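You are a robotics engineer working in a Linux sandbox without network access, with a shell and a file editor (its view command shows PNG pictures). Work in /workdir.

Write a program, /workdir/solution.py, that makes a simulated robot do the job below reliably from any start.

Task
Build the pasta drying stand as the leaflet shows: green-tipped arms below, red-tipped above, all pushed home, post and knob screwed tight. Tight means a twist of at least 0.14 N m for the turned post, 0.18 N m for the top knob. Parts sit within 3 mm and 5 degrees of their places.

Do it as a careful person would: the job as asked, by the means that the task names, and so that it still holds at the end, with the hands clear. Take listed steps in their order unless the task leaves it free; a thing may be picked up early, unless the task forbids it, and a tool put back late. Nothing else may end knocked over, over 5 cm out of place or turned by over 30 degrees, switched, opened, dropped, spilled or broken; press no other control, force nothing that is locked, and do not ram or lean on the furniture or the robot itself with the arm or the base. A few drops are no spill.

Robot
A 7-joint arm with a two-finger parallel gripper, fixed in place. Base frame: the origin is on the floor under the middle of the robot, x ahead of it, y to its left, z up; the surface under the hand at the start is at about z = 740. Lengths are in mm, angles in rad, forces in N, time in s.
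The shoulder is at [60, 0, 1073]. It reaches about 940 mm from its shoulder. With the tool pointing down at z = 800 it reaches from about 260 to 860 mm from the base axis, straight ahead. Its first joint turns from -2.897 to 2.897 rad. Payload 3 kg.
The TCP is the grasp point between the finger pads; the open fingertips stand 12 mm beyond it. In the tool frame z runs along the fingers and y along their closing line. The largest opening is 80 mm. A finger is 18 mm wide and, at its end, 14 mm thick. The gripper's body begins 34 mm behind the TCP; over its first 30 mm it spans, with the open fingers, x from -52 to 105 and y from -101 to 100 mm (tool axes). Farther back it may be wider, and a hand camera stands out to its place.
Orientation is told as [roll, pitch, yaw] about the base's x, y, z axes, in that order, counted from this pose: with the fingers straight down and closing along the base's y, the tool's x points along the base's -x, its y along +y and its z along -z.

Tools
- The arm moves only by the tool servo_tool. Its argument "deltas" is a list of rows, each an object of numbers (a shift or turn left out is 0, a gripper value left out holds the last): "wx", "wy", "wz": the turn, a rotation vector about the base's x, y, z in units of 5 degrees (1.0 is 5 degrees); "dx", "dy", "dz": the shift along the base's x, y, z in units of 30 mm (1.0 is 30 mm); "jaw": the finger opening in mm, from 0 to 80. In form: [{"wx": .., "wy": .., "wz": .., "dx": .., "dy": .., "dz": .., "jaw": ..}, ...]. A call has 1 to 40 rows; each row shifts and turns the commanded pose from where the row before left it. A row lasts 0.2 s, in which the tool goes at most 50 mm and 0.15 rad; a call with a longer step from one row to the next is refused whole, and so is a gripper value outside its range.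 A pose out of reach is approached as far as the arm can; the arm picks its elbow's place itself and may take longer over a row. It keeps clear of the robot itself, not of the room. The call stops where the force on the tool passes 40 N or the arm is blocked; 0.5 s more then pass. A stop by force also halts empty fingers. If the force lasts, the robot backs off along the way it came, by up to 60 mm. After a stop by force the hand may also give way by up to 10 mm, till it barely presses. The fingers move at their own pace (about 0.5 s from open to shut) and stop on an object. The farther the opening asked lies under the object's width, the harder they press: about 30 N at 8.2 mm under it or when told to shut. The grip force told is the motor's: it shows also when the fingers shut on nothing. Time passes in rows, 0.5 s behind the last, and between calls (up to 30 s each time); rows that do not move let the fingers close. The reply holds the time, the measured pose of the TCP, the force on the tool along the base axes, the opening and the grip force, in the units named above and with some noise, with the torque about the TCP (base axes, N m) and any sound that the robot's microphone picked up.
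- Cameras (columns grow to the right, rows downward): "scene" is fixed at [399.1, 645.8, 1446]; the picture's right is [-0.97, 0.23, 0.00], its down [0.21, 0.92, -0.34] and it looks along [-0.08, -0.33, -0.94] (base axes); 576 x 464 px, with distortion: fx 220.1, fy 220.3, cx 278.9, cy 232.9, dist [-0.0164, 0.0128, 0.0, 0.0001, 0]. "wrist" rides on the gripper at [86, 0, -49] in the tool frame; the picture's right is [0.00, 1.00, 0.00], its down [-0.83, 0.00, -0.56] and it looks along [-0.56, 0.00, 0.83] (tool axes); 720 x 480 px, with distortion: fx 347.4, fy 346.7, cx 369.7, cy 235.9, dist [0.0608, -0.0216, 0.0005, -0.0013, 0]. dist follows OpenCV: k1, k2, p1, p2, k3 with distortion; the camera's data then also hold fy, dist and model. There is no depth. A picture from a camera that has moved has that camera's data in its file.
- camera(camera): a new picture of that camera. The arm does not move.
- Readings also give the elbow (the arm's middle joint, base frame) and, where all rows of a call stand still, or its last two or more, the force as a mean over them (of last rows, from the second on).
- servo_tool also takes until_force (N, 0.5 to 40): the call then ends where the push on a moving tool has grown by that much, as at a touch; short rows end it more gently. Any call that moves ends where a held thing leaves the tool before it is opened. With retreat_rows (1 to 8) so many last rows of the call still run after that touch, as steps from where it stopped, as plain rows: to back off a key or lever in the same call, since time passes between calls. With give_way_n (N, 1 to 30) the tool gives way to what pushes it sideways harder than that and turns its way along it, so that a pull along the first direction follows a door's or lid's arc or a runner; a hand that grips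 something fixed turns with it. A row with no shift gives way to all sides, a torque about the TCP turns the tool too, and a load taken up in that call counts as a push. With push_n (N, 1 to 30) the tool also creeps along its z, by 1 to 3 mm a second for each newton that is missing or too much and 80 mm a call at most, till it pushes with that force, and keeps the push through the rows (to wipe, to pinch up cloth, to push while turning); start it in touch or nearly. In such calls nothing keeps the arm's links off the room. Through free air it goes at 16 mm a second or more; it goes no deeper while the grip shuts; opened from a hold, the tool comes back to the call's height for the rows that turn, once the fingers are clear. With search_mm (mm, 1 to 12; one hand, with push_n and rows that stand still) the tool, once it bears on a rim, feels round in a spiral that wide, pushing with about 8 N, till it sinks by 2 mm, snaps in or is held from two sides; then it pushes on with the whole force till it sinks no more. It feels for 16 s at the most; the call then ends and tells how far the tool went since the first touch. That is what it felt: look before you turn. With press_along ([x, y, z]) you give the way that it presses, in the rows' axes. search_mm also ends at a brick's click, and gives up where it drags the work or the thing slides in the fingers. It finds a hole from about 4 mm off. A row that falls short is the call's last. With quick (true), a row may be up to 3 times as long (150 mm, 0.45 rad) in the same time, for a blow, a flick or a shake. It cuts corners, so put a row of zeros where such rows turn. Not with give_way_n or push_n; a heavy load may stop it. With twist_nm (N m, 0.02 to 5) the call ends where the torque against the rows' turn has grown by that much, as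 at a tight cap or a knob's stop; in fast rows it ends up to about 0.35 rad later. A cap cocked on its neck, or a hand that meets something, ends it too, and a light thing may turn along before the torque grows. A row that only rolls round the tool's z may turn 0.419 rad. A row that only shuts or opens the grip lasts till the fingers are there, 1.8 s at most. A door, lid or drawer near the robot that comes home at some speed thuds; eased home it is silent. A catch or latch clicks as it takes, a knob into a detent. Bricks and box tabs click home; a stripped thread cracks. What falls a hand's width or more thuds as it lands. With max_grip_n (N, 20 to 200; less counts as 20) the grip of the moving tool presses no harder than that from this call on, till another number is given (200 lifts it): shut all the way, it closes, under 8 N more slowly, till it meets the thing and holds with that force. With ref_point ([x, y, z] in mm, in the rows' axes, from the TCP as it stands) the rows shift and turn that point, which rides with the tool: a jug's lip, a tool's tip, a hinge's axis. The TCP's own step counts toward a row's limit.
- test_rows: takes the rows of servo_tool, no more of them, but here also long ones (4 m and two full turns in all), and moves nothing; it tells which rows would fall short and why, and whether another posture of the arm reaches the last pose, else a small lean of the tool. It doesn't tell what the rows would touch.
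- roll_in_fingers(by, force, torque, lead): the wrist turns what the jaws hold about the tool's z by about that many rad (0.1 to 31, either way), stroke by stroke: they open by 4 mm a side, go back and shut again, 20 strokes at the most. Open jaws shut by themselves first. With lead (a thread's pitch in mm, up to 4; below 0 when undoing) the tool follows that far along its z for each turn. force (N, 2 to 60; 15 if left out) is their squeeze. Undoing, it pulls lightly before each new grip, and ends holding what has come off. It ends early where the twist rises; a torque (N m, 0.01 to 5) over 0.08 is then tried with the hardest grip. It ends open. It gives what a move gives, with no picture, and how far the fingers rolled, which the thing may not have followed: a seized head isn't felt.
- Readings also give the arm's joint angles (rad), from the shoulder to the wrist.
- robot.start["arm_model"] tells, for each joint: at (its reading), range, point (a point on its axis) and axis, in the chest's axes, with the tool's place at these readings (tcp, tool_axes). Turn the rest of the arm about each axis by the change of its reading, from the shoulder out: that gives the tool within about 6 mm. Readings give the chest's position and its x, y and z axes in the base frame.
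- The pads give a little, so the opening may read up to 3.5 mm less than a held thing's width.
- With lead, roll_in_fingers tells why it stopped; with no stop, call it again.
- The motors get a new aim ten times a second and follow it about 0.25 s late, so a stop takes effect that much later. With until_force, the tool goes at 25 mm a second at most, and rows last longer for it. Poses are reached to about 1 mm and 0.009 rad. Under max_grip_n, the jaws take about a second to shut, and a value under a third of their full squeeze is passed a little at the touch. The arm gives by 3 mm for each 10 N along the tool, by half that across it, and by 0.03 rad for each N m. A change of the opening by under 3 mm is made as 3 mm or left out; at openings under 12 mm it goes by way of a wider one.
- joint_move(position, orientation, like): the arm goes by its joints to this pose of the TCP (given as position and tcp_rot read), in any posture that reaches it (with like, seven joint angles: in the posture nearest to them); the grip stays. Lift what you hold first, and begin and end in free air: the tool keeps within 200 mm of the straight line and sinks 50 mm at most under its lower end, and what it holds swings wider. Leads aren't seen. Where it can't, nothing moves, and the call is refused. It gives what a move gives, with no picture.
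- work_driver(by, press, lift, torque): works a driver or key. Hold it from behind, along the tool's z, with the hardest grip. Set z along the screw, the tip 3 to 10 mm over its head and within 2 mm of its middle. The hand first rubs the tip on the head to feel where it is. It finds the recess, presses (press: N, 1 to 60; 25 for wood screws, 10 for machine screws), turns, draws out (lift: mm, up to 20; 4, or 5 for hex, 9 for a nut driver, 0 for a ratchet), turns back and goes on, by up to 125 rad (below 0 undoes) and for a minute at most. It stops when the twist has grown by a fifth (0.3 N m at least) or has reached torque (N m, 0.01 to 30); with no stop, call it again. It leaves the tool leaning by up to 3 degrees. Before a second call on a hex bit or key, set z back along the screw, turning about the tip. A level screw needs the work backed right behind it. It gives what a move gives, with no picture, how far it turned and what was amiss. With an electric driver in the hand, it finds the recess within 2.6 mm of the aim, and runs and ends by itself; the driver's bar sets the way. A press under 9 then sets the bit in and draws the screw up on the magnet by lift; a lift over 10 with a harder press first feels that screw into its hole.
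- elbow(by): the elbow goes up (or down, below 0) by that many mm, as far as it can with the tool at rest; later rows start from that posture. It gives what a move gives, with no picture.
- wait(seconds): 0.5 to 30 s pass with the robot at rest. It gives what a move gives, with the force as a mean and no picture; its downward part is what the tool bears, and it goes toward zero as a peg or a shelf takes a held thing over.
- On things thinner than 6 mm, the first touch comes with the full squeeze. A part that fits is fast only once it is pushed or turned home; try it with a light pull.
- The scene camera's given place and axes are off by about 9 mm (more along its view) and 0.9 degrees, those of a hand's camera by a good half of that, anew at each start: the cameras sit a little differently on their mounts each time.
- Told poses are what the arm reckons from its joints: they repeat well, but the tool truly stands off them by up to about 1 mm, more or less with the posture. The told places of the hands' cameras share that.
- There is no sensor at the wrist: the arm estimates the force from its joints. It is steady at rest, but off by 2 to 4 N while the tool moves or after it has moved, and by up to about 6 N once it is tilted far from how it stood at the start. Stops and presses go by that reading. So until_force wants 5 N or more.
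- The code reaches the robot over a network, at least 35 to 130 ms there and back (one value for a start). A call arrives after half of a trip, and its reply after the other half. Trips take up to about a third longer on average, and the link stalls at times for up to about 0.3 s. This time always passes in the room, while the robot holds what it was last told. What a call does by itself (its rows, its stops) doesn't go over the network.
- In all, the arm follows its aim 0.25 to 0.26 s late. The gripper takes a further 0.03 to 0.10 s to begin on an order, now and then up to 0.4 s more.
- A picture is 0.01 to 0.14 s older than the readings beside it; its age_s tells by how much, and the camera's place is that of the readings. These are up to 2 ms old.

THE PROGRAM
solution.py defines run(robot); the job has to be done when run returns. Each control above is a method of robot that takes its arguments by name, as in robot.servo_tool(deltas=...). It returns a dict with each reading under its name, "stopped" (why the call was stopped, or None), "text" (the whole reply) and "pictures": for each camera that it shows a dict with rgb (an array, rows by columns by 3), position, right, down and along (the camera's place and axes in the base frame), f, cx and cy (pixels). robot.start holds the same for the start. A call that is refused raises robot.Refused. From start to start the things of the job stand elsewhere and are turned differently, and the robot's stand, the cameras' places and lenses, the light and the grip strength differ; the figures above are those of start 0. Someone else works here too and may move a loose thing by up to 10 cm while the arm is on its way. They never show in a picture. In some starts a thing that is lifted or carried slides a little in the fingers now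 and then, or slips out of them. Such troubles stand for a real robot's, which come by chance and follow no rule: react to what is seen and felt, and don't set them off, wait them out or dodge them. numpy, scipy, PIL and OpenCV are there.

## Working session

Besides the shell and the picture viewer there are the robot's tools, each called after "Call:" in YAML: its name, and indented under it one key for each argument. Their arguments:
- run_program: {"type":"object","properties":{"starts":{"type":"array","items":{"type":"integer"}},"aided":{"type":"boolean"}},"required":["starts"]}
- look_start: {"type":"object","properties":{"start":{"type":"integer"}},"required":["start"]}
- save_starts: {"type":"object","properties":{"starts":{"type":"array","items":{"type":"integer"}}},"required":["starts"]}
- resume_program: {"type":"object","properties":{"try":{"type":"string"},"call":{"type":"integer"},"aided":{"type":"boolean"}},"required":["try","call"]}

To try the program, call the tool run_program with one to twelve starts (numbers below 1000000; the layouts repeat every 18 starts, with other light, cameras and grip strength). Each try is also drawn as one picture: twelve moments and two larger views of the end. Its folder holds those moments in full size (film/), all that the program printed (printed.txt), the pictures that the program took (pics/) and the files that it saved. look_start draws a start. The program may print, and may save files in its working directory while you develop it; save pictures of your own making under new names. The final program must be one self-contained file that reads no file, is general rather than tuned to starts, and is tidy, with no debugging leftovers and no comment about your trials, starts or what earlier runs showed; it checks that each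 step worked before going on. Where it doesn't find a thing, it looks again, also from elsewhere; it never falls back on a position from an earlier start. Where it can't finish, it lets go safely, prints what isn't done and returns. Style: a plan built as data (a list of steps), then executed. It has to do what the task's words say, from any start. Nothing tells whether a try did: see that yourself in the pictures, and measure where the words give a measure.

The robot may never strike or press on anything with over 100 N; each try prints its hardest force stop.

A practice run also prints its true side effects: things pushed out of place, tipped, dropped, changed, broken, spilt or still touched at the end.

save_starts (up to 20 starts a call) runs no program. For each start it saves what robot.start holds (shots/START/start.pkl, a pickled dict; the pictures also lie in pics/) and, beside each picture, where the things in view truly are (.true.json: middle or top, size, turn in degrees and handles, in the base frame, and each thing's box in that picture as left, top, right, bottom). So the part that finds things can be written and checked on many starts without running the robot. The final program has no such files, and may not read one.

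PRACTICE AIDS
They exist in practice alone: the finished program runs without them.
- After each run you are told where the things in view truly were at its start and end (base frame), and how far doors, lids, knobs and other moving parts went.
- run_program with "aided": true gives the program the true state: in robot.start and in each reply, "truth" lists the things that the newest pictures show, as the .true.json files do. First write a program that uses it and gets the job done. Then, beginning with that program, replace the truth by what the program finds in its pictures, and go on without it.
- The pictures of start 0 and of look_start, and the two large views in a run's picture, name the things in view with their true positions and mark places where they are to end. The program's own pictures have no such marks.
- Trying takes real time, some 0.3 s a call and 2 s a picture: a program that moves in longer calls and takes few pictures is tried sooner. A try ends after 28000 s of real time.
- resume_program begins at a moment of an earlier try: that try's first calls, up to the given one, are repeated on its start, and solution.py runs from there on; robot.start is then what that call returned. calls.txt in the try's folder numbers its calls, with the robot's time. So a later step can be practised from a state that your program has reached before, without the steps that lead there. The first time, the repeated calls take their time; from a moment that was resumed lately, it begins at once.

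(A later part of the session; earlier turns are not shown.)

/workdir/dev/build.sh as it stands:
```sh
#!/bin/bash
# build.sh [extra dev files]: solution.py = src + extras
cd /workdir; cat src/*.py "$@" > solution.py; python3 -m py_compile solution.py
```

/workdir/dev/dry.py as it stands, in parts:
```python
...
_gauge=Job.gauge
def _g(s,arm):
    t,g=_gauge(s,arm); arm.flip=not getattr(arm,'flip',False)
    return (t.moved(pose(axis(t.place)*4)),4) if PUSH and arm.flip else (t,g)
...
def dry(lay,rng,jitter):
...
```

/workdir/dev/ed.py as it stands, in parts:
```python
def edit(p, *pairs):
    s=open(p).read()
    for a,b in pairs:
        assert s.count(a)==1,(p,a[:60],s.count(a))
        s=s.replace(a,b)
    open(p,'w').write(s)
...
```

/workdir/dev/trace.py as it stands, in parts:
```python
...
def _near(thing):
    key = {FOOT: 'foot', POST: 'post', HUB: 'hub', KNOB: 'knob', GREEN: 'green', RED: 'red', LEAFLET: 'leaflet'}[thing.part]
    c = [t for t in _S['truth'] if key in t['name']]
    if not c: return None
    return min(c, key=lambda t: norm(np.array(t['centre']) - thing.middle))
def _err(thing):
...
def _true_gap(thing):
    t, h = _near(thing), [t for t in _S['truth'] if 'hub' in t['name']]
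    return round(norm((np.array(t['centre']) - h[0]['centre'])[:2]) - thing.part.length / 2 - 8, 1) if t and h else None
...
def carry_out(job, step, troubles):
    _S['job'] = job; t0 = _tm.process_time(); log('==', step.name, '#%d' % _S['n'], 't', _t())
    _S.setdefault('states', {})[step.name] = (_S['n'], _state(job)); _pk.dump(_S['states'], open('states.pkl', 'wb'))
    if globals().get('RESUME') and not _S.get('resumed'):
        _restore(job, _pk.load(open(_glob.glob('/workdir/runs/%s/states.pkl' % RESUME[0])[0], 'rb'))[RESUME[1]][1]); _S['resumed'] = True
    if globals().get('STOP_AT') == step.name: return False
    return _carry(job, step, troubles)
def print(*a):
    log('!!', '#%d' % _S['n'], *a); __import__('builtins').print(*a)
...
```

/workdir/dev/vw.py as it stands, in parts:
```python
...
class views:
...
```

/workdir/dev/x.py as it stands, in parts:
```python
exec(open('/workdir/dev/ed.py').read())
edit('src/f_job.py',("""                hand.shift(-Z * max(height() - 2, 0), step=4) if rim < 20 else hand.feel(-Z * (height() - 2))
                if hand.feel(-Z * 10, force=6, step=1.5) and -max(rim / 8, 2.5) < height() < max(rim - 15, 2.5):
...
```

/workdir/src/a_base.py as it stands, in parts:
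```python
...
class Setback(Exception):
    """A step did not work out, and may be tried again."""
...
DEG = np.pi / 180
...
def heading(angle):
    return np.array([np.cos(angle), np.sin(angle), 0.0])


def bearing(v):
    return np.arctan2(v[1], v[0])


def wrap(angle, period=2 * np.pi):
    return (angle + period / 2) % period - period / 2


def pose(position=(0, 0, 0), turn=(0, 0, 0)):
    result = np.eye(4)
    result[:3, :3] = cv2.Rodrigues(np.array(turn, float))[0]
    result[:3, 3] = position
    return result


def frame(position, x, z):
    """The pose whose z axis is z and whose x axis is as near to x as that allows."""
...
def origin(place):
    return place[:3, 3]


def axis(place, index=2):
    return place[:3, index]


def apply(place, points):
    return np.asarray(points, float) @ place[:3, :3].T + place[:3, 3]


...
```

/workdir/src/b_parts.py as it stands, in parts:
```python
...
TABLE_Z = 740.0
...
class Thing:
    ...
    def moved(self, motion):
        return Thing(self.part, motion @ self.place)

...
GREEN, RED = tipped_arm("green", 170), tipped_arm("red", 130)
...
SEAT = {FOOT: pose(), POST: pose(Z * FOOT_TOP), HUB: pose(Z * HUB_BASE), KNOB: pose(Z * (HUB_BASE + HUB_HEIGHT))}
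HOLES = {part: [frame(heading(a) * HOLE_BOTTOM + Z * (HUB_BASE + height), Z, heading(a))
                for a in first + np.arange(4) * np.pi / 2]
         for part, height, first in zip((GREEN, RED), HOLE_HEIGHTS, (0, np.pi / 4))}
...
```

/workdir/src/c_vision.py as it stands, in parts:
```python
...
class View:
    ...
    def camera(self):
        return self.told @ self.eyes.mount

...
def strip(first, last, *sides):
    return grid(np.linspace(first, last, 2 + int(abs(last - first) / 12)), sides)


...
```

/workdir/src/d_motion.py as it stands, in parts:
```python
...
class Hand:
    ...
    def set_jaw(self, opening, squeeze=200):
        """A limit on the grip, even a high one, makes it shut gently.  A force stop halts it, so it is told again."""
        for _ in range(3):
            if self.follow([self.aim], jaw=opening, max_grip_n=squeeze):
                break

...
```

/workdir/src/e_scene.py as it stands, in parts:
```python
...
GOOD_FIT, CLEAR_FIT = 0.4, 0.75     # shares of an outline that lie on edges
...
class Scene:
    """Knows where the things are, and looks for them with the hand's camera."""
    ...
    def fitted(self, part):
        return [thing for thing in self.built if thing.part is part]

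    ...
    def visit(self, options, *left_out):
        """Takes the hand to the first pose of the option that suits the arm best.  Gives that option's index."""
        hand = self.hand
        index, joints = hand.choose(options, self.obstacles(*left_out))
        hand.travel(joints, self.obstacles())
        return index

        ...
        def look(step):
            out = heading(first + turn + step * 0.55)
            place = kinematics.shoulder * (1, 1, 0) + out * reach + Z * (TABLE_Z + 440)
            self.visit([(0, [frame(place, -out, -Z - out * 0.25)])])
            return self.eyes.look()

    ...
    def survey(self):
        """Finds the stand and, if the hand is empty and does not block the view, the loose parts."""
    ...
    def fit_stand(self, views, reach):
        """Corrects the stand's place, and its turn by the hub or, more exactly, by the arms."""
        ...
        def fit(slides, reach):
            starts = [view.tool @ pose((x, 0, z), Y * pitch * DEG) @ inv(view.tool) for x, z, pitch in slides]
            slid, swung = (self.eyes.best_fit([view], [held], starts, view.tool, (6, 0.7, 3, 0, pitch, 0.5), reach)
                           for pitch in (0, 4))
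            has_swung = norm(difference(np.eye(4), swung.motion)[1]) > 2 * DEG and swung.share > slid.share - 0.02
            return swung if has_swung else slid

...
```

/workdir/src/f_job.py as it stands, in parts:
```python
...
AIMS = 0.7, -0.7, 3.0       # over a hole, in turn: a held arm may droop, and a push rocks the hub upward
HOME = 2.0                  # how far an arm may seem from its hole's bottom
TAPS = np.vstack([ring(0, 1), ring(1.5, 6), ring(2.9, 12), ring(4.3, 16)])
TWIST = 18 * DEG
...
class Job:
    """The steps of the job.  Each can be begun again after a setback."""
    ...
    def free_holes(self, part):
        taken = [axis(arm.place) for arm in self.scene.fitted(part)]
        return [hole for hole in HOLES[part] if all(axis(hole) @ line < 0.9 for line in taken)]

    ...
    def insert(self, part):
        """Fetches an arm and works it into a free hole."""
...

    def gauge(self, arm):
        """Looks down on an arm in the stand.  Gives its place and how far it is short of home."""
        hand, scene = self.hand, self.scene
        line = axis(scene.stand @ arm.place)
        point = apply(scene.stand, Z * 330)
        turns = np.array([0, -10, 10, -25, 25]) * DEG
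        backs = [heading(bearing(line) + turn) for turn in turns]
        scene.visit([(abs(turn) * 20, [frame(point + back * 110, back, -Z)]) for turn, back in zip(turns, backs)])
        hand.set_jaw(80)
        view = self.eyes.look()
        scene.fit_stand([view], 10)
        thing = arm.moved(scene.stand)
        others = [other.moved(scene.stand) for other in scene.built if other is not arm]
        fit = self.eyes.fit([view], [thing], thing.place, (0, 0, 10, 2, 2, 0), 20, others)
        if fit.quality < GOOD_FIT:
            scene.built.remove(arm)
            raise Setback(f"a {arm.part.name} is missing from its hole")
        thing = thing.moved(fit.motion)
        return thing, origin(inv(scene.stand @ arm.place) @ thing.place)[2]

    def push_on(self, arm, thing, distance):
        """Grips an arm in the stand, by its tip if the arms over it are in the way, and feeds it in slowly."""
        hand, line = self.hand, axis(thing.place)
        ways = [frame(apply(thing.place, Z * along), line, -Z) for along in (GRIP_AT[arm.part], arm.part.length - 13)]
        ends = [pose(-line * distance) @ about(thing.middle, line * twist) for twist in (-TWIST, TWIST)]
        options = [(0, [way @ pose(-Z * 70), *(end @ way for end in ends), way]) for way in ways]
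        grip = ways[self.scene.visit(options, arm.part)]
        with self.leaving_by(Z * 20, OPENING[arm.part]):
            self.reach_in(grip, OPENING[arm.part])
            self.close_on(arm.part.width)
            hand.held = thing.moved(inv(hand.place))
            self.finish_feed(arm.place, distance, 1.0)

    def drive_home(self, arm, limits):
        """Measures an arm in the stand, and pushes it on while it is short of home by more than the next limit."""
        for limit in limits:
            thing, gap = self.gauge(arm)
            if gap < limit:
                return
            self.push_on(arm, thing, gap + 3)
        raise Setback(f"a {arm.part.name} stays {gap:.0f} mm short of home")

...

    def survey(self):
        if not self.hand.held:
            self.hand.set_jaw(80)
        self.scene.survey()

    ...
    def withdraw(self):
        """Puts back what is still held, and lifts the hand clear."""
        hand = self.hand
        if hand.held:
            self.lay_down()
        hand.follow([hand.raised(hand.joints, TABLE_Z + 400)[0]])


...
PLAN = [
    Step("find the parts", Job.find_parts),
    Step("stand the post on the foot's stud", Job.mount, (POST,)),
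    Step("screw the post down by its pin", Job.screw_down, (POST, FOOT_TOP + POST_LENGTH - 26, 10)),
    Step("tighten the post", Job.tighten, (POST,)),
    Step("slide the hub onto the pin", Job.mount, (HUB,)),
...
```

```bash
cd /workdir && cat > dev/final.py <<'EOF'
# final.py RUN : arm gaps from the run's last pictures, single view against all views
import sys, json, glob, pickle, types, os
exec(''.join(open(f).read() for f in sorted(glob.glob('/workdir/src/*.py'))))
from PIL import Image
run_dir = sys.argv[1]; start = int(run_dir.split('start')[1])
def load(f):
    d = json.load(open(f[:-4] + '.json')); d['rgb'] = np.array(Image.open(f).convert('RGB')); return d
files = sorted(glob.glob(f'/workdir/runs/{run_dir}/pics/*_wrist.png'), key=lambda f: int(os.path.basename(f).split('_')[0]))
st = dict(pickle.load(open(f'/workdir/shots/{start%18}/start.pkl', 'rb')), stopped=None)
pics = iter(files[1:])
robot = types.SimpleNamespace(start=st, Refused=KeyError, camera=lambda camera: dict(pictures=dict(wrist=load(next(pics)))))
job = Job(robot); Scene.visit = lambda *a: 0; Scene.find_loose = lambda *a: 0
job.scene.survey()
pics = iter(files[-11:]); views = [job.eyes.look() for _ in range(11)]
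s = job.scene
g = views[3:]
centre = np.mean([origin(v.tool) - 110 * axis(v.tool, 0) for v in g], axis=0)
b = np.array([bearing(axis(v.tool, 0)) for v in g])
yaw = b[0] + np.median(wrap(b - b[0], np.pi / 4))
s.stand = pose([centre[0], centre[1], TABLE_Z], Z * yaw)
s.built = [Thing(p, SEAT[p]) for p in SEAT]
for k, v in enumerate(g):
    p = GREEN if k < 4 else RED
    s.built.append(Thing(p, max(HOLES[p], key=lambda h: axis(s.stand @ h) @ axis(v.tool, 0))))
assert len({id(t.place) for t in s.built[4:]}) == 8, 'views are not the eight gauges'
pickle.dump((job.eyes.mount, job.eyes.balance, s.stand, [(t.part.name, t.place) for t in s.built[4:]]), open(f'/tmp/final_{run_dir}.pkl', 'wb'))
def gap(arm, vs, spread=(0, 0, 10, 2, 2, 0), reach=20):
    t = arm.moved(s.stand)
    f = job.eyes.fit(vs, [t], t.place, spread, reach, [o.moved(s.stand) for o in s.built if o is not arm])
    return origin(inv(s.stand @ arm.place) @ f.motion @ t.place)[2], f.quality
single = []
for arm, v in zip(s.built[4:], g):
    s.fit_stand([v], 10); single.append(gap(arm, [v])[0])
s.fit_stand(g, 10)
import time; t0 = time.process_time()
multi = [gap(arm, g) for arm in s.built[4:]]
t1 = time.process_time() - t0
F = lambda a: ' '.join('%5.1f' % x for x in a)
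print(run_dir, 'single', F(single)); print(' ' * 12, 'multi ', F(m[0] for m in multi), ' q', F(m[1] for m in multi), 't %.0f' % t1)
print(' ' * 12, 'multi2', F(gap(arm, g, (1, 1, 3, 2, 3, 0), 6)[0] for arm in s.built[4:]))
EOF
nproc; time (ls runs | grep -E '^05[2-6]_' | grep -v start430 | OMP_NUM_THREADS=1 OPENBLAS_NUM_THREADS=1 xargs -P 4 -I{} sh -c 'python3 dev/final.py {} > /tmp/final_{}.txt 2>&1'); for f in /tmp/final_05*.txt; do tail -3 $f; done
```

```text
2
052_start406 single  -0.3  -0.9  -1.0  -0.7  -1.5  -1.2  -0.9  -0.4
             multi   -0.7  -1.0  -1.1  -0.7  -0.8  -0.8  -0.6  -0.6  q   1.0   0.9   0.9   0.9   0.9   0.9   0.9   0.9 t 2
             multi2  -0.7  -1.0  -1.1  -0.6  -0.8  -0.8  -0.6  -0.6
052_start407 single  -1.0   0.0  -2.1  -1.1  -1.9  -0.8  -1.4  -0.4
             multi   -0.7  -0.4  -1.5  -1.0  -1.1  -0.4  -0.8  -0.0  q   1.0   0.9   0.9   0.9   0.9   0.9   0.9   0.9 t 2
             multi2  -0.6  -0.4  -1.4  -1.0  -1.1  -0.4  -0.8  -0.1
052_start408 single   0.1  -0.9  -0.5  -0.3   0.9  -0.2  -0.7  -0.7
             multi    0.1  -1.1  -0.6  -0.7  -0.5  -0.8  -0.7  -0.8  q   1.0   0.9   0.9   0.9   0.9   0.9   0.9   0.9 t 2
             multi2   0.1  -1.1  -0.7  -0.7  -0.5  -0.8  -0.7  -0.8
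052_start409 single  -0.4  -1.1  -0.7  -0.0  -0.4  -1.7  -0.8  -1.9
             multi   -0.2  -1.1  -0.5  -0.1   0.2  -1.0  -0.4  -0.9  q   0.9   0.9   0.9   0.9   0.9   0.9   0.9   0.9 t 2
             multi2  -0.2  -1.1  -0.5  -0.1   0.2  -1.0  -0.3  -0.9
052_start410 single  -0.6  -0.2  -0.0  -0.5  -0.8  -0.3  -0.7  -0.3
             multi   -0.2  -0.7   0.4  -0.7  -0.8  -0.5  -1.0  -0.6  q   0.9   1.0   0.9   0.9   0.9   0.9   0.9   0.9 t 3
             multi2  -0.2  -0.7   0.4  -0.7  -0.8  -0.5  -1.0  -0.6
052_start411 single  -0.7  -0.2  -1.2  -0.5  -0.6  -0.7   0.1   0.2
             multi   -0.9  -0.5  -0.9  -0.7  -0.7  -0.6  -0.7  -0.5  q   0.9   0.9   0.9   0.9   0.9   0.9   0.9   0.9 t 3
             multi2  -0.9  -0.5  -0.9  -0.7  -0.7  -0.6  -0.7  -0.5
053_start412 single  -0.2  -0.5  -0.7  -1.1  -0.3  -0.3   0.3  -0.4
             multi   -0.7  -0.9  -0.8  -1.2  -0.8  -1.0  -0.5  -0.6  q   0.9   0.9   0.9   0.9   0.9   0.9   0.9   0.9 t 3
             multi2  -0.7  -0.9  -0.8  -1.2  -0.8  -1.0  -0.5  -0.6
053_start413 single  -0.3  -1.5  -0.0  -0.8  -0.7  -0.7  -1.3  -1.3
             multi   -0.3  -1.0  -0.3  -0.9  -0.5  -0.8  -0.6  -0.8  q   0.9   0.9   0.9   0.9   0.9   0.9   0.9   0.9 t 3
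             multi2  -0.2  -1.0  -0.3  -0.9  -0.6  -0.8  -0.6  -0.8
053_start414 single  -0.6  -0.7  -0.6  -0.8   0.1  -0.4   0.6   0.1
             multi   -0.7  -0.9  -0.7  -0.9  -0.7  -0.8  -0.5  -0.6  q   0.9   0.9   0.9   0.9   0.9   0.9   0.9   0.9 t 3
             multi2  -0.8  -0.9  -0.8  -0.9  -0.7  -0.8  -0.5  -0.6
053_start415 single  -0.8  -0.6  -1.4  -0.2  -0.2  -0.5  -0.7  -0.6
             multi   -0.9  -0.6  -1.2  -0.9  -0.5  -0.9  -0.5  -1.0  q   0.9   0.9   0.9   0.9   0.9   0.9   0.9   0.9 t 3
             multi2  -0.9  -0.6  -1.2  -0.9  -0.5  -0.9  -0.5  -0.9
053_start416 single  -0.8  -1.9  -0.5  -1.1  -0.8  -0.8  -0.3  -1.0
             multi   -1.0  -0.9  -0.8  -0.9  -0.6  -0.7  -0.6  -0.6  q   0.9   0.9   0.9   0.9   0.9   0.9   0.9   0.9 t 3
             multi2  -1.0  -1.0  -0.8  -0.9  -0.6  -0.7  -0.6  -0.6
053_start417 single   0.3  -0.3  -0.3  -0.4   0.1   0.8   0.3   1.0
             multi   -0.9  -0.8  -1.1  -0.8  -0.5  -0.5  -0.6  -0.8  q   0.9   0.9   0.9   0.9   0.8   0.9   0.9   0.9 t 3
             multi2  -0.9  -0.8  -1.1  -0.7  -0.5  -0.5  -0.5  -0.8
054_start418 single  -1.0  -0.8  -0.6  -0.9  -1.2  -1.7  -1.2  -1.6
             multi   -0.9  -0.6  -0.6  -1.1  -0.7  -0.9  -0.6  -0.9  q   0.9   0.9   0.9   0.9   0.9   0.9   0.9   0.9 t 3
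             multi2  -0.9  -0.7  -0.6  -1.1  -0.7  -0.9  -0.6  -0.9
054_start419 single  -0.8   0.1  -1.1  -0.5  -0.9  -0.7  -0.3  -0.5
             multi   -0.7  -0.6  -1.2  -0.9  -1.0  -0.5  -0.7  -0.4  q   0.9   0.9   0.9   0.9   0.9   0.9   0.9   0.9 t 3
             multi2  -0.7  -0.6  -1.2  -0.8  -1.0  -0.5  -0.7  -0.4
054_start420 single  -0.5  -1.2  -0.6  -1.2   0.1  -0.4   0.2  -0.2
             multi   -0.7  -1.0  -0.9  -1.1  -0.6  -0.8  -0.6  -0.6  q   0.9   0.9   0.9   0.9   0.9   0.9   0.9   0.9 t 3
             multi2  -0.7  -1.0  -0.9  -1.1  -0.6  -0.8  -0.6  -0.5
054_start421 single  -1.6  -1.2  -1.1  -0.4  -0.1  -0.2  -1.5  -1.2
             multi   -1.3  -0.7  -1.2  -0.9  -0.6  -0.4  -1.1  -0.9  q   0.9   0.9   0.9   1.0   0.9   0.9   0.9   0.9 t 3
             multi2  -1.2  -0.7  -1.2  -0.9  -0.6  -0.4  -1.1  -0.9
054_start422 single  -0.5  -0.8  -0.4  -0.5   0.3  -0.0   0.3  -0.7
             multi   -0.8  -1.0  -0.9  -1.0  -0.4  -0.7  -0.8  -0.4  q   0.9   0.9   0.9   0.9   0.9   0.9   0.9   0.9 t 3
             multi2  -0.8  -1.0  -0.9  -1.0  -0.4  -0.7  -0.8  -0.4
054_start423 single  -0.3   0.5  -0.8  -0.6  -0.4  -0.3  -0.7  -0.6
             multi   -0.5   0.4  -0.8  -0.7  -0.7  -0.5  -0.7  -0.5  q   0.9   0.9   0.9   0.9   0.9   0.9   0.9   0.9 t 3
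             multi2  -0.5   0.4  -0.8  -0.7  -0.7  -0.5  -0.7  -0.5
055_start424 single  -0.8  -0.2  -1.6  -0.9  -0.4  -0.2  -0.4   0.0
             multi   -1.0  -0.4  -1.1  -1.0  -0.7  -0.8  -0.8  -0.3  q   0.9   0.9   0.9   0.9   0.9   0.9   0.9   0.9 t 3
             multi2  -1.0  -0.4  -1.1  -1.0  -0.7  -0.8  -0.8  -0.3
055_start426 single  -0.8  -1.5  -1.1  -1.3  -0.8  -1.5  -1.4  -1.1
             multi   -1.0  -1.2  -1.0  -1.1  -0.2  -1.0  -0.6  -0.5  q   0.9   0.9   0.9   0.9   0.9   0.9   0.9   0.9 t 3
             multi2  -1.0  -1.2  -1.0  -1.1  -0.2  -1.0  -0.6  -0.4
055_start431 single   0.5  -1.5  -0.7  -1.0  -1.2  -1.1  -1.1  -1.4
             multi    0.5  -0.9  -0.8  -0.9  -0.6  -0.8  -0.6  -0.6  q   0.9   0.9   0.9   0.9   0.9   0.9   0.9   0.9 t 3
             multi2   0.5  -1.0  -0.8  -0.9  -0.6  -0.8  -0.6  -0.6
055_start432 single  -1.2  -0.6  -1.3  -0.6  -1.2  -0.8  -0.5  -0.6
             multi   -0.9  -0.8  -1.1  -1.0  -0.9  -0.7  -0.9  -0.5  q   1.0   0.9   0.9   0.9   0.9   0.9   0.9   0.9 t 3
             multi2  -0.9  -0.8  -1.1  -1.0  -0.9  -0.7  -0.9  -0.5
055_start434 single  -0.5  -1.0  -0.3  -0.7  -0.3   0.0  -0.2  -0.5
             multi   -0.8  -0.5  -0.9  -0.9  -0.5  -0.6  -0.7  -0.2  q   0.9   0.9   0.9   0.9   0.9   0.9   0.9   0.9 t 3
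             multi2  -0.8  -0.5  -0.9  -0.9  -0.5  -0.6  -0.7  -0.2
055_start436 single  -0.2  -1.0  -1.8  -0.6  -1.4  -1.4  -0.0  -0.2
             multi   -0.9  -0.9  -1.1  -0.6  -0.7  -0.7  -0.4  -0.4  q   0.9   0.9   0.9   0.9   0.9   0.9   0.9   0.9 t 3
             multi2  -0.9  -0.9  -1.1  -0.7  -0.7  -0.7  -0.4  -0.4
056_start425 single  -0.6  -0.7  -2.0  -1.4  -2.3   1.5  -2.0  -1.2
             multi   -0.2  -0.7  -1.1  -0.7  -0.7   2.5  -0.9  -0.4  q   1.0   0.9   0.9   0.9   0.9   0.9   0.9   0.9 t 3
             multi2  -0.2  -0.7  -1.1  -0.7  -0.7   2.5  -0.9  -0.4
056_start427 single  -0.7  -0.5  -0.7  -0.1  -0.5  -0.5  -0.1  -0.7
             multi   -0.5  -0.5  -0.5  -0.4  -0.3  -0.2  -0.5  -0.5  q   0.9   0.9   0.9   0.9   0.9   0.9   0.9   0.9 t 3
             multi2  -0.5  -0.5  -0.5  -0.4  -0.3  -0.2  -0.4  -0.5
056_start428 single  -0.0  -0.1  -1.2  -0.9  -1.3  -0.5  -1.0  -0.5
             multi   -0.3  -0.5  -1.2  -0.8  -0.9  -0.5  -0.9  -0.5  q   1.0   0.9   0.9   0.9   0.9   0.9   0.9   0.9 t 3
             multi2  -0.4  -0.6  -1.2  -0.8  -0.9  -0.5  -0.9  -0.5
056_start429 single  -0.8  -0.5  -1.1  -0.5   0.1   0.2   0.3  -0.4
             multi   -1.0  -1.1  -0.9  -0.9  -0.3  -0.7  -0.7  -0.7  q   0.9   0.9   0.9   0.9   0.9   0.9   0.9   0.9 t 3
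             multi2  -1.0  -1.2  -0.9  -0.9  -0.3  -0.7  -0.7  -0.7
056_start433 single  -0.7  -0.8  -1.3  -1.0  -1.0  -0.9  -0.5  -0.6
             multi   -0.8  -0.8  -0.8  -0.9  -0.7  -0.6  -0.6  -0.5  q   0.9   0.9   0.9   0.9   0.9   0.9   0.9   0.9 t 2
             multi2  -0.8  -0.8  -0.8  -0.9  -0.7  -0.6  -0.6  -0.5
real	4m33.669s
user	8m45.708s
sys	0m5.101s
```

```bash
cd /workdir && cp -r src bak/src_064 && cat dev/ed.py && python3 - <<'EOF'
exec(open('dev/ed.py').read())
s = open('src/f_job.py').read()
a = s.index('    def gauge(self, arm):'); b = s.index('    def push_on(')
s = s[:a] + '''    def look_down(self, arm):
        """A picture from over an arm in the stand."""
        scene = self.scene
        point = apply(scene.stand, Z * 330)
        turns = np.array([0, -10, 10, -25, 25]) * DEG
        backs = [heading(bearing(axis(scene.stand @ arm.place)) + turn) for turn in turns]
        scene.visit([(abs(turn) * 20, [frame(point + back * 110, back, -Z)]) for turn, back in zip(turns, backs)])
        self.hand.set_jaw(80)
        return self.eyes.look()

    def gauge(self, arm, views):
        """Gives how far an arm in the stand is short of home, and the arm as it is seen."""
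        scene = self.scene
        thing = arm.moved(scene.stand)
        others = [other.moved(scene.stand) for other in scene.built if other is not arm]
        fit = self.eyes.fit(views, [thing], thing.place, (0, 0, 10, 2, 2, 0), 20, others)
        if fit.quality < GOOD_FIT:
            scene.built.remove(arm)
            raise Setback(f"a {arm.part.name} is missing from its hole")
        seen = thing.moved(fit.motion)
        return origin(inv(thing.place) @ seen.place)[2] + TIP_BLUR, seen

''' + s[b:]
a = s.index('    def drive_home('); b = s.index('    def survey(self):')
s = s[:a] + '''    def drive_home(self, arms, limits):
        """Measures arms in the stand, and pushes on the worst while it is short of home by the next limit or more."""
        for limit in limits:
            views = [self.look_down(arm) for arm in arms]
            self.scene.fit_stand(views, 10)
            results = [(*self.gauge(arm, views), arm) for arm in arms]
            gap, seen, arm = max(results, key=lambda result: result[0])
            if gap < limit:
                return
            self.push_on(arm, seen, gap + 2.3)
        raise Setback(f"a {arm.part.name} stays {gap:.0f} mm short of home")

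    def add_arms(self, part, count):
        """Brings the number of these arms in the stand up to count."""
        while len(self.scene.fitted(part)) < count:
            self.insert(part)
        self.drive_home(self.scene.fitted(part)[-1:], ROUGH_GAPS)

    def check_arms(self):
        for part in HOLES:
            if self.free_holes(part):
                self.add_arms(part, len(HOLES[part]))
        self.drive_home(self.scene.built[len(SEAT):], FINE_GAPS)

''' + s[b:]
s = s.replace('''HOME = 2.0                  # how far an arm may seem from its hole's bottom
''', '''TIP_BLUR = 0.7              # by so much an arm's rounded tip looks shorter than it is
# How far an arm may seem from its hole's bottom, push after push: in one picture, and in pictures from all round.
ROUGH_GAPS, FINE_GAPS = (1.5, 2.1, 2.7), (0.9, 0.9, 1.3, 1.3, 1.8, 1.8)
''')
open('src/f_job.py', 'w').write(s)
EOF
grep -n "HOME\|gauge" src/* dev/hooks.py dev/trace.py dev/dry.py; cat dev/hooks.py; cat /tmp/probe4.py; grep -n camera runs/055_start431/calls.txt | tail -12; grep -n camera runs/056_start425/calls.txt | tail -12
```

```text
def edit(p, *pairs):
    s=open(p).read()
    for a,b in pairs:
        assert s.count(a)==1,(p,a[:60],s.count(a))
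        s=s.replace(a,b)
    open(p,'w').write(s)
def cut(p,start,end,new):
    s=open(p).read(); i=s.index(start); j=s.index(end,i) if end else len(s); open(p,'w').write(s[:i]+new+s[j:])
src/f_job.py:436:    def gauge(self, arm, views):
src/f_job.py:466:            results = [(*self.gauge(arm, views), arm) for arm in arms]
dev/trace.py:65:_wrap(Job, 'gauge', lambda s, r, a: log('   gauge #%d' % _S['n'], _q(), 'gap %.1f' % r[1], _err(r[0]), 'true gap', _true_gap(r[0]), 'z', (_near(r[0]) or {'centre': [0] * 3})['centre'][2], _twists()))
dev/dry.py:50:_gauge=Job.gauge
dev/dry.py:52:    t,g=_gauge(s,arm); arm.flip=not getattr(arm,'flip',False)
dev/dry.py:54:Job.gauge=_g; PUSH=os.environ.get('PUSH')


# ---- dev hooks
import pickle as _pk, time as _tm
np.set_printoptions(precision=2, suppress=True, linewidth=200)
_LOG = open('log.txt', 'w')
def log(*a): __import__('builtins').print(*a, file=_LOG, flush=True)
def truth_things(truth):
    out = []
    for t in truth:
        n = t['name']; c = np.array(t['centre'], float); y = t['yaw'] * DEG
        if 'foot' in n: out.append(Thing(FOOT, pose([c[0], c[1], TABLE_Z])))
        elif 'hub' in n: out.append(Thing(HUB, pose(c - Z * 28, Z * y)))
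        elif 'knob' in n: out.append(Thing(KNOB, pose(c - Z * 17)))
        elif 'post' in n: out.append(Thing(POST, frame(c - heading(y) * 106.5, Z, heading(y)) if t['tilt'] > 45 else pose(c - Z * 106.5)))
        elif 'tipped' in n:
            p = GREEN if 'green' in n else RED; u = heading(y + np.pi / 2); out.append(Thing(p, frame(c - u * p.length / 2, Z, u)))
        elif 'leaflet' in n:
            u = heading(y + np.pi / 2); out.append(Thing(LEAFLET, frame(np.array([c[0], c[1], TABLE_Z]) - u * 96, u, Z * np.cos(LEAFLET_LEAN) + u * np.sin(LEAFLET_LEAN))))
    return out
def run(robot):
    model = _pk.load(open('/workdir/runs/051_start324/model.pkl', 'rb'))
    robot.start = dict(robot.wait(seconds=0.5), arm_model=model, pictures=robot.camera(camera='wrist')['pictures'])
    job = Job(robot); hand = job.hand
    def show(tag):
        r = robot.camera(camera='wrist'); h = [t for t in r.get('truth', []) if 'hub' in t['name']][0]
        print(tag, hand.force, hand.gap, h['centre'], h['tilt'], 'aside %.1f' % apply(inv(hand.place), h['centre'])[1], hand.reply['stopped'])
        return h
    h = show('held')
    hand.held = Thing(HUB, frame(Z * 38, X, -Z))
    cl = job.scene.clings
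    def clings(t):
        r = cl(t); show('clings? %s' % r); return r
    job.scene.clings = clings
    job.let_go()
    hand.shift(-axis(hand.place) * 70, step=20); show('lifted')
576:576 1172.7 s camera
609:609 1215.5 s camera
611:611 1218.7 s camera
613:613 1221.9 s camera
616:616 1227.3 s camera
619:619 1231.7 s camera
622:622 1239.1 s camera
626:626 1248.4 s camera
630:630 1258.7 s camera
633:633 1267.7 s camera
636:636 1274.7 s camera
639:639 1279.4 s camera
521:521 1058.7 s camera
549:549 1092.1 s camera
551:551 1095.1 s camera
553:553 1098.2 s camera
556:556 1103.5 s camera
559:559 1108.1 s camera
562:562 1114.7 s camera
565:565 1123.6 s camera
568:568 1132.6 s camera
572:572 1142.0 s camera
575:575 1148.7 s camera
578:578 1153.0 s camera
```

```bash
cd /workdir && python3 - <<'EOF'
exec(open('dev/ed.py').read())
edit('dev/trace.py', ("'gap %.1f' % r[1], _err(r[0]), 'true gap', _true_gap(r[0]), 'z', (_near(r[0]) or", "'gap %.1f' % r[0], _err(r[1]), 'true gap', _true_gap(r[1]), 'z', (_near(r[1]) or"))
print(open('dev/dry.py').read()[-2200:])
EOF
cat > /tmp/probe5.py <<'EOF'
def run(robot):
    import glob, json, types, os
    from PIL import Image
    run_dir = open('/tmp/which').read().strip(); start = int(run_dir.split('start')[1])
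    def load(f):
        d = json.load(open(f[:-4] + '.json')); d['rgb'] = np.array(Image.open(f).convert('RGB')); return d
    files = sorted(glob.glob(f'/workdir/runs/{run_dir}/pics/*_wrist.png'), key=lambda f: int(os.path.basename(f).split('_')[0]))
    st = dict(_pk.load(open(f'/workdir/shots/{start%18}/start.pkl', 'rb')), stopped=None)
    pics = iter(files[1:])
    fake = types.SimpleNamespace(start=st, Refused=KeyError, camera=lambda camera: dict(pictures=dict(wrist=load(next(pics)))))
    old = Job(fake); old.scene.visit = lambda *a: 0; old.scene.find_loose = lambda *a: 0
    old.scene.survey()
    robot.start = dict(robot.wait(seconds=0.5), arm_model=st['arm_model'], pictures=robot.camera(camera='wrist')['pictures'])
    job = Job(robot); s = job.scene
    job.eyes.mount, job.eyes.balance, s.stand, arms = _pk.load(open(f'/tmp/final_{run_dir}.pkl', 'rb'))
    job.eyes.calibrated = True; s.leaflet = old.scene.leaflet; s.table = old.scene.table; s.sweeps = 1
    s.built = [Thing(p, SEAT[p]) for p in SEAT] + [Thing(GREEN if 'green' in n else RED, pl) for n, pl in arms]
    g = job.gauge; out = []
    def gauge(arm, views):
        r = g(arm, views); out.append(r[0])
        if len(out) == 8: print('gaps', np.round(out, 1), origin(s.stand).round(1)); out.clear()
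        return r
    job.gauge = gauge
    print(carry_out(job, PLAN[-1], (Setback, robot.Refused)))
    job.withdraw()
EOF
echo 056_start425 > /tmp/which; dev/build.sh dev/hooks.py /tmp/probe5.py
```

```text
tr(arm,'flip',False)
    return (t.moved(pose(axis(t.place)*4)),4) if PUSH and arm.flip else (t,g)
Job.gauge=_g; PUSH=os.environ.get('PUSH')
def dry(lay,rng,jitter):
    d=state_of(lay)
    if d is None: return print(lay,'no state')
    r=Fake(lay); job=Job(r); sc=job.scene; L=lambda ts:[Thing(PARTS[n],p) for n,p in ts]
    sc.stand,sc.table,sc.loose,sc.leaflet=d['stand'],d['table'],L(d['loose']),L(d['leaflet']); foot=Thing(FOOT,sc.stand)
    for part in (GREEN,RED):
        f=[t for t in sc.loose if t.part is part]
        sc.racks[part]=Thing(RACK,frame(np.mean([t.middle for t in f],axis=0)*(1,1,0)+Z*TABLE_Z,axis(f[0].place),Z))
    if jitter: 
        thing=[t for t in sc.loose if t.part in SEAT][rng.integers(3)]
        for _ in range(50):
            new=thing.moved(pose(heading(rng.uniform(0,7))*rng.uniform(30,100))@about(thing.middle,Z*rng.uniform(-.4,.4)))
            if min(o.distance(part_balls(new)[:,:3]).min() for o in sc.obstacles(thing))>new.part.width/2+15: thing.place=new.place; break
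    def survey():
        if not job.hand.held: job.hand.set_jaw(80)
        job.hand.travel(job.hand.choose([(0,[frame(origin(sc.stand)*(1,1,0)+Z*1180,-job.hand.kinematics.outward(origin(sc.stand)),-Z)])],sc.obstacles())[1],sc.obstacles()); sc.inspect()
    job.survey=survey
    t0=time.time()
    for step in PLAN:
        r.step=step.name
        for attempt in range(3):
            try:
                if attempt: survey()
                step.action(job,*step.arguments); break
            except Setback as e: r.notes.append('%s: %s (%s)'%(step.name[:26],e,'>'.join(f.name for f in traceback.extract_tb(e.__traceback__)[1:-1])))
        else: r.notes.append('FAILED'); break
        if jitter and step.action in (Job.tighten,Job.make_room): sc.stand=pose([*rng.uniform(-6,6,2),0])@sc.stand@pose(turn=Z*rng.uniform(-6,3)*DEG)
    print(lay,'%.0fs'%(time.time()-t0),'moved %.0f'%norm(origin(sc.stand)-origin(foot.place)),'reach %.0f'%norm(r.k.outward(origin(sc.stand))),'; '.join(dict.fromkeys(r.notes)),flush=True)
if __name__=='__main__':
    seed=int(sys.argv[1])
    for lay in [int(a) for a in sys.argv[2:]] or range(18): dry(lay,np.random.default_rng(seed*100+lay),seed)
```

Call:
resume_program:
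  try: "056_start425"
  call: 553

```text
start 425: the program ran to its end; ended at 1243 s after 70 calls; force stops 0; side effects: none; picture: runs/065_start425/film.png
truly, at the start (base frame, mm): marble foot middle [264.0, 479.0, 758.0], turned -133.0 degrees; arm hub middle [371.0, 398.0, 768.0], turned 41.0 degrees; long green-tipped arm middle [86.0, 783.0, 764.0], turned -45.0 degrees; long green-tipped arm middle [116.0, 754.0, 764.0], turned -45.0 degrees; long green-tipped arm middle [146.0, 724.0, 764.0], turned -45.0 degrees; long green-tipped arm middle [175.0, 694.0, 764.0], turned -45.0 degrees; short red-tipped arm middle [553.0, 317.0, 764.0], turned -45.0 degrees; short red-tipped arm middle [583.0, 287.0, 764.0], turned -45.0 degrees; short red-tipped arm middle [612.0, 258.0, 764.0], turned -45.0 degrees; short red-tipped arm middle [642.0, 228.0, 764.0], turned -45.0 degrees; turned post middle [187.0, 632.0, 758.0], turned -161.0 degrees; top knob middle [514.0, 430.0, 757.0], turned -161.0 degrees
truly, at the end (base frame, mm): marble foot middle [265.0, 480.0, 758.0], turned -149.0 degrees; arm hub middle [265.0, 480.0, 935.0], turned 51.0 degrees; long green-tipped arm middle [192.0, 538.0, 921.0], turned 52.0 degrees; long green-tipped arm middle [323.0, 552.0, 921.0], turned -39.0 degrees; long green-tipped arm middle [205.0, 410.0, 921.0], turned 139.0 degrees; long green-tipped arm middle [335.0, 419.0, 921.0], turned -131.0 degrees; short red-tipped arm middle [258.0, 553.0, 943.0], turned 5.0 degrees; short red-tipped arm middle [192.0, 472.0, 943.0], turned 97.0 degrees; short red-tipped arm middle [337.0, 489.0, 943.0], turned -83.0 degrees; short red-tipped arm middle [273.0, 408.0, 943.0], turned -173.0 degrees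; turned post middle [265.0, 480.0, 869.0], turned -36.0 degrees; top knob middle [265.0, 480.0, 980.0], turned 178.0 degrees
gaps [ 0.7  0.  -0.4 -0.1  0.   3.2 -0.2  0.4] [263.8 481.  740. ]
gaps [ 0.6  0.  -0.3 -0.2 -0.  -0.1 -0.3  0.3] [264.2 480.7 740. ]
True
```

```bash
cd /workdir && sed -n 45,55p dev/dry.py && echo 055_start431 > /tmp/which; dev/build.sh dev/hooks.py /tmp/probe5.py; grep -n "def drive_home" -A 24 src/f_job.py
```

```text
Job.close_on=_close
Job.lower=lambda s,goal,rim: s.hand.go(goal@inv(s.hand.held.place))
Job.arm_gap=lambda s,h: 10
def _wring(s,part,point): s.hand.go(about(point,-Z*STROKE)@s.hand.aim); return 1
Job.wring=_wring
_gauge=Job.gauge
def _g(s,arm):
    t,g=_gauge(s,arm); arm.flip=not getattr(arm,'flip',False)
    return (t.moved(pose(axis(t.place)*4)),4) if PUSH and arm.flip else (t,g)
Job.gauge=_g; PUSH=os.environ.get('PUSH')
def dry(lay,rng,jitter):
461:    def drive_home(self, arms, limits):
462-        """Measures arms in the stand, and pushes on the worst while it is short of home by the next limit or more."""
463-        for limit in limits:
464-            views = [self.look_down(arm) for arm in arms]
465-            self.scene.fit_stand(views, 10)
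466-            results = [(*self.gauge(arm, views), arm) for arm in arms]
467-            gap, seen, arm = max(results, key=lambda result: result[0])
468-            if gap < limit:
469-                return
470-            self.push_on(arm, seen, gap + 2.3)
471-        raise Setback(f"a {arm.part.name} stays {gap:.0f} mm short of home")
472-
473-    def add_arms(self, part, count):
474-        """Brings the number of these arms in the stand up to count."""
475-        while len(self.scene.fitted(part)) < count:
476-            self.insert(part)
477-        self.drive_home(self.scene.fitted(part)[-1:], ROUGH_GAPS)
478-
479-    def check_arms(self):
480-        for part in HOLES:
481-            if self.free_holes(part):
482-                self.add_arms(part, len(HOLES[part]))
483-        self.drive_home(self.scene.built[len(SEAT):], FINE_GAPS)
484-
485-    def survey(self):
```

Call:
resume_program:
  try: "055_start431"
  call: 613

```text
start 431: the program ran to its end; ended at 1361 s after 66 calls; force stops 0; side effects: none; picture: runs/066_start431/film.png
truly, at the start (base frame, mm): marble foot middle [288.0, 380.0, 758.0], turned -90.0 degrees; arm hub middle [575.0, 372.0, 768.0], turned -98.0 degrees; long green-tipped arm middle [86.0, 713.0, 764.0], turned -45.0 degrees; long green-tipped arm middle [116.0, 683.0, 764.0], turned -45.0 degrees; long green-tipped arm middle [146.0, 653.0, 764.0], turned -45.0 degrees; long green-tipped arm middle [175.0, 624.0, 764.0], turned -45.0 degrees; short red-tipped arm middle [553.0, 246.0, 764.0], turned -45.0 degrees; short red-tipped arm middle [583.0, 216.0, 764.0], turned -45.0 degrees; short red-tipped arm middle [612.0, 187.0, 764.0], turned -45.0 degrees; short red-tipped arm middle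 [642.0, 157.0, 764.0], turned -45.0 degrees; turned post middle [-9.0, 748.0, 758.0], turned 76.0 degrees; top knob middle [326.0, 549.0, 757.0], turned -126.0 degrees
truly, at the end (base frame, mm): marble foot middle [336.0, 459.0, 758.0], turned -96.0 degrees; arm hub middle [336.0, 459.0, 935.0], turned -82.0 degrees; long green-tipped arm middle [323.0, 551.0, 921.0], turned 8.0 degrees; long green-tipped arm middle [244.0, 446.0, 920.0], turned 98.0 degrees; long green-tipped arm middle [427.0, 474.0, 921.0], turned -81.0 degrees; long green-tipped arm middle [350.0, 368.0, 920.0], turned -171.0 degrees; short red-tipped arm middle [278.0, 503.0, 943.0], turned 53.0 degrees; short red-tipped arm middle [379.0, 518.0, 943.0], turned -37.0 degrees; short red-tipped arm middle [292.0, 401.0, 943.0], turned 143.0 degrees; short red-tipped arm middle [394.0, 416.0, 943.0], turned -127.0 degrees; turned post middle [336.0, 459.0, 869.0], turned 94.0 degrees; top knob middle [336.0, 459.0, 980.0], turned -120.0 degrees; leaflet middle [615.0, 645.0, 873.0], turned -53.0 degrees
gaps [ 1.1 -0.2 -0.2 -0.2  0.1 -0.1  0.1  0.1] [335.5 458.7 740. ]
gaps [-0.1 -0.2 -0.1 -0.3 -0.  -0.   0.1  0.1] [335.6 459.6 740. ]
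True
```

```bash
cd /workdir && python3 - <<'EOF'
exec(open('dev/ed.py').read())
edit('dev/dry.py', ('''def _g(s,arm):
    t,g=_gauge(s,arm); arm.flip=not getattr(arm,'flip',False)
    return (t.moved(pose(axis(t.place)*4)),4) if PUSH and arm.flip else (t,g)''', '''def _g(s,arm,views):
    g,t=_gauge(s,arm,views); arm.flip=not getattr(arm,'flip',False)
    return (4,t.moved(pose(axis(t.place)*4))) if PUSH and arm.flip else (g,t)'''))
EOF
dev/build.sh && awk 'length>120' solution.py | wc -l; wc -l solution.py; python3 -m pyflakes solution.py 2>&1 | head; grep -n "truth\|open(\|pickle\|print(" solution.py; cp solution.py bak/solution_067.py; cp -r src bak/src_067
```

```text
0
1730 solution.py
python3.13: No module named pyflakes
1718:            print(f"Setback in '{step.name}': {trouble}")
1729:        print(f"The hand could not withdraw: {trouble}")
1730:    print("Not done: " + "; ".join(step.name for step in undone) if undone else "The stand is built.")
```

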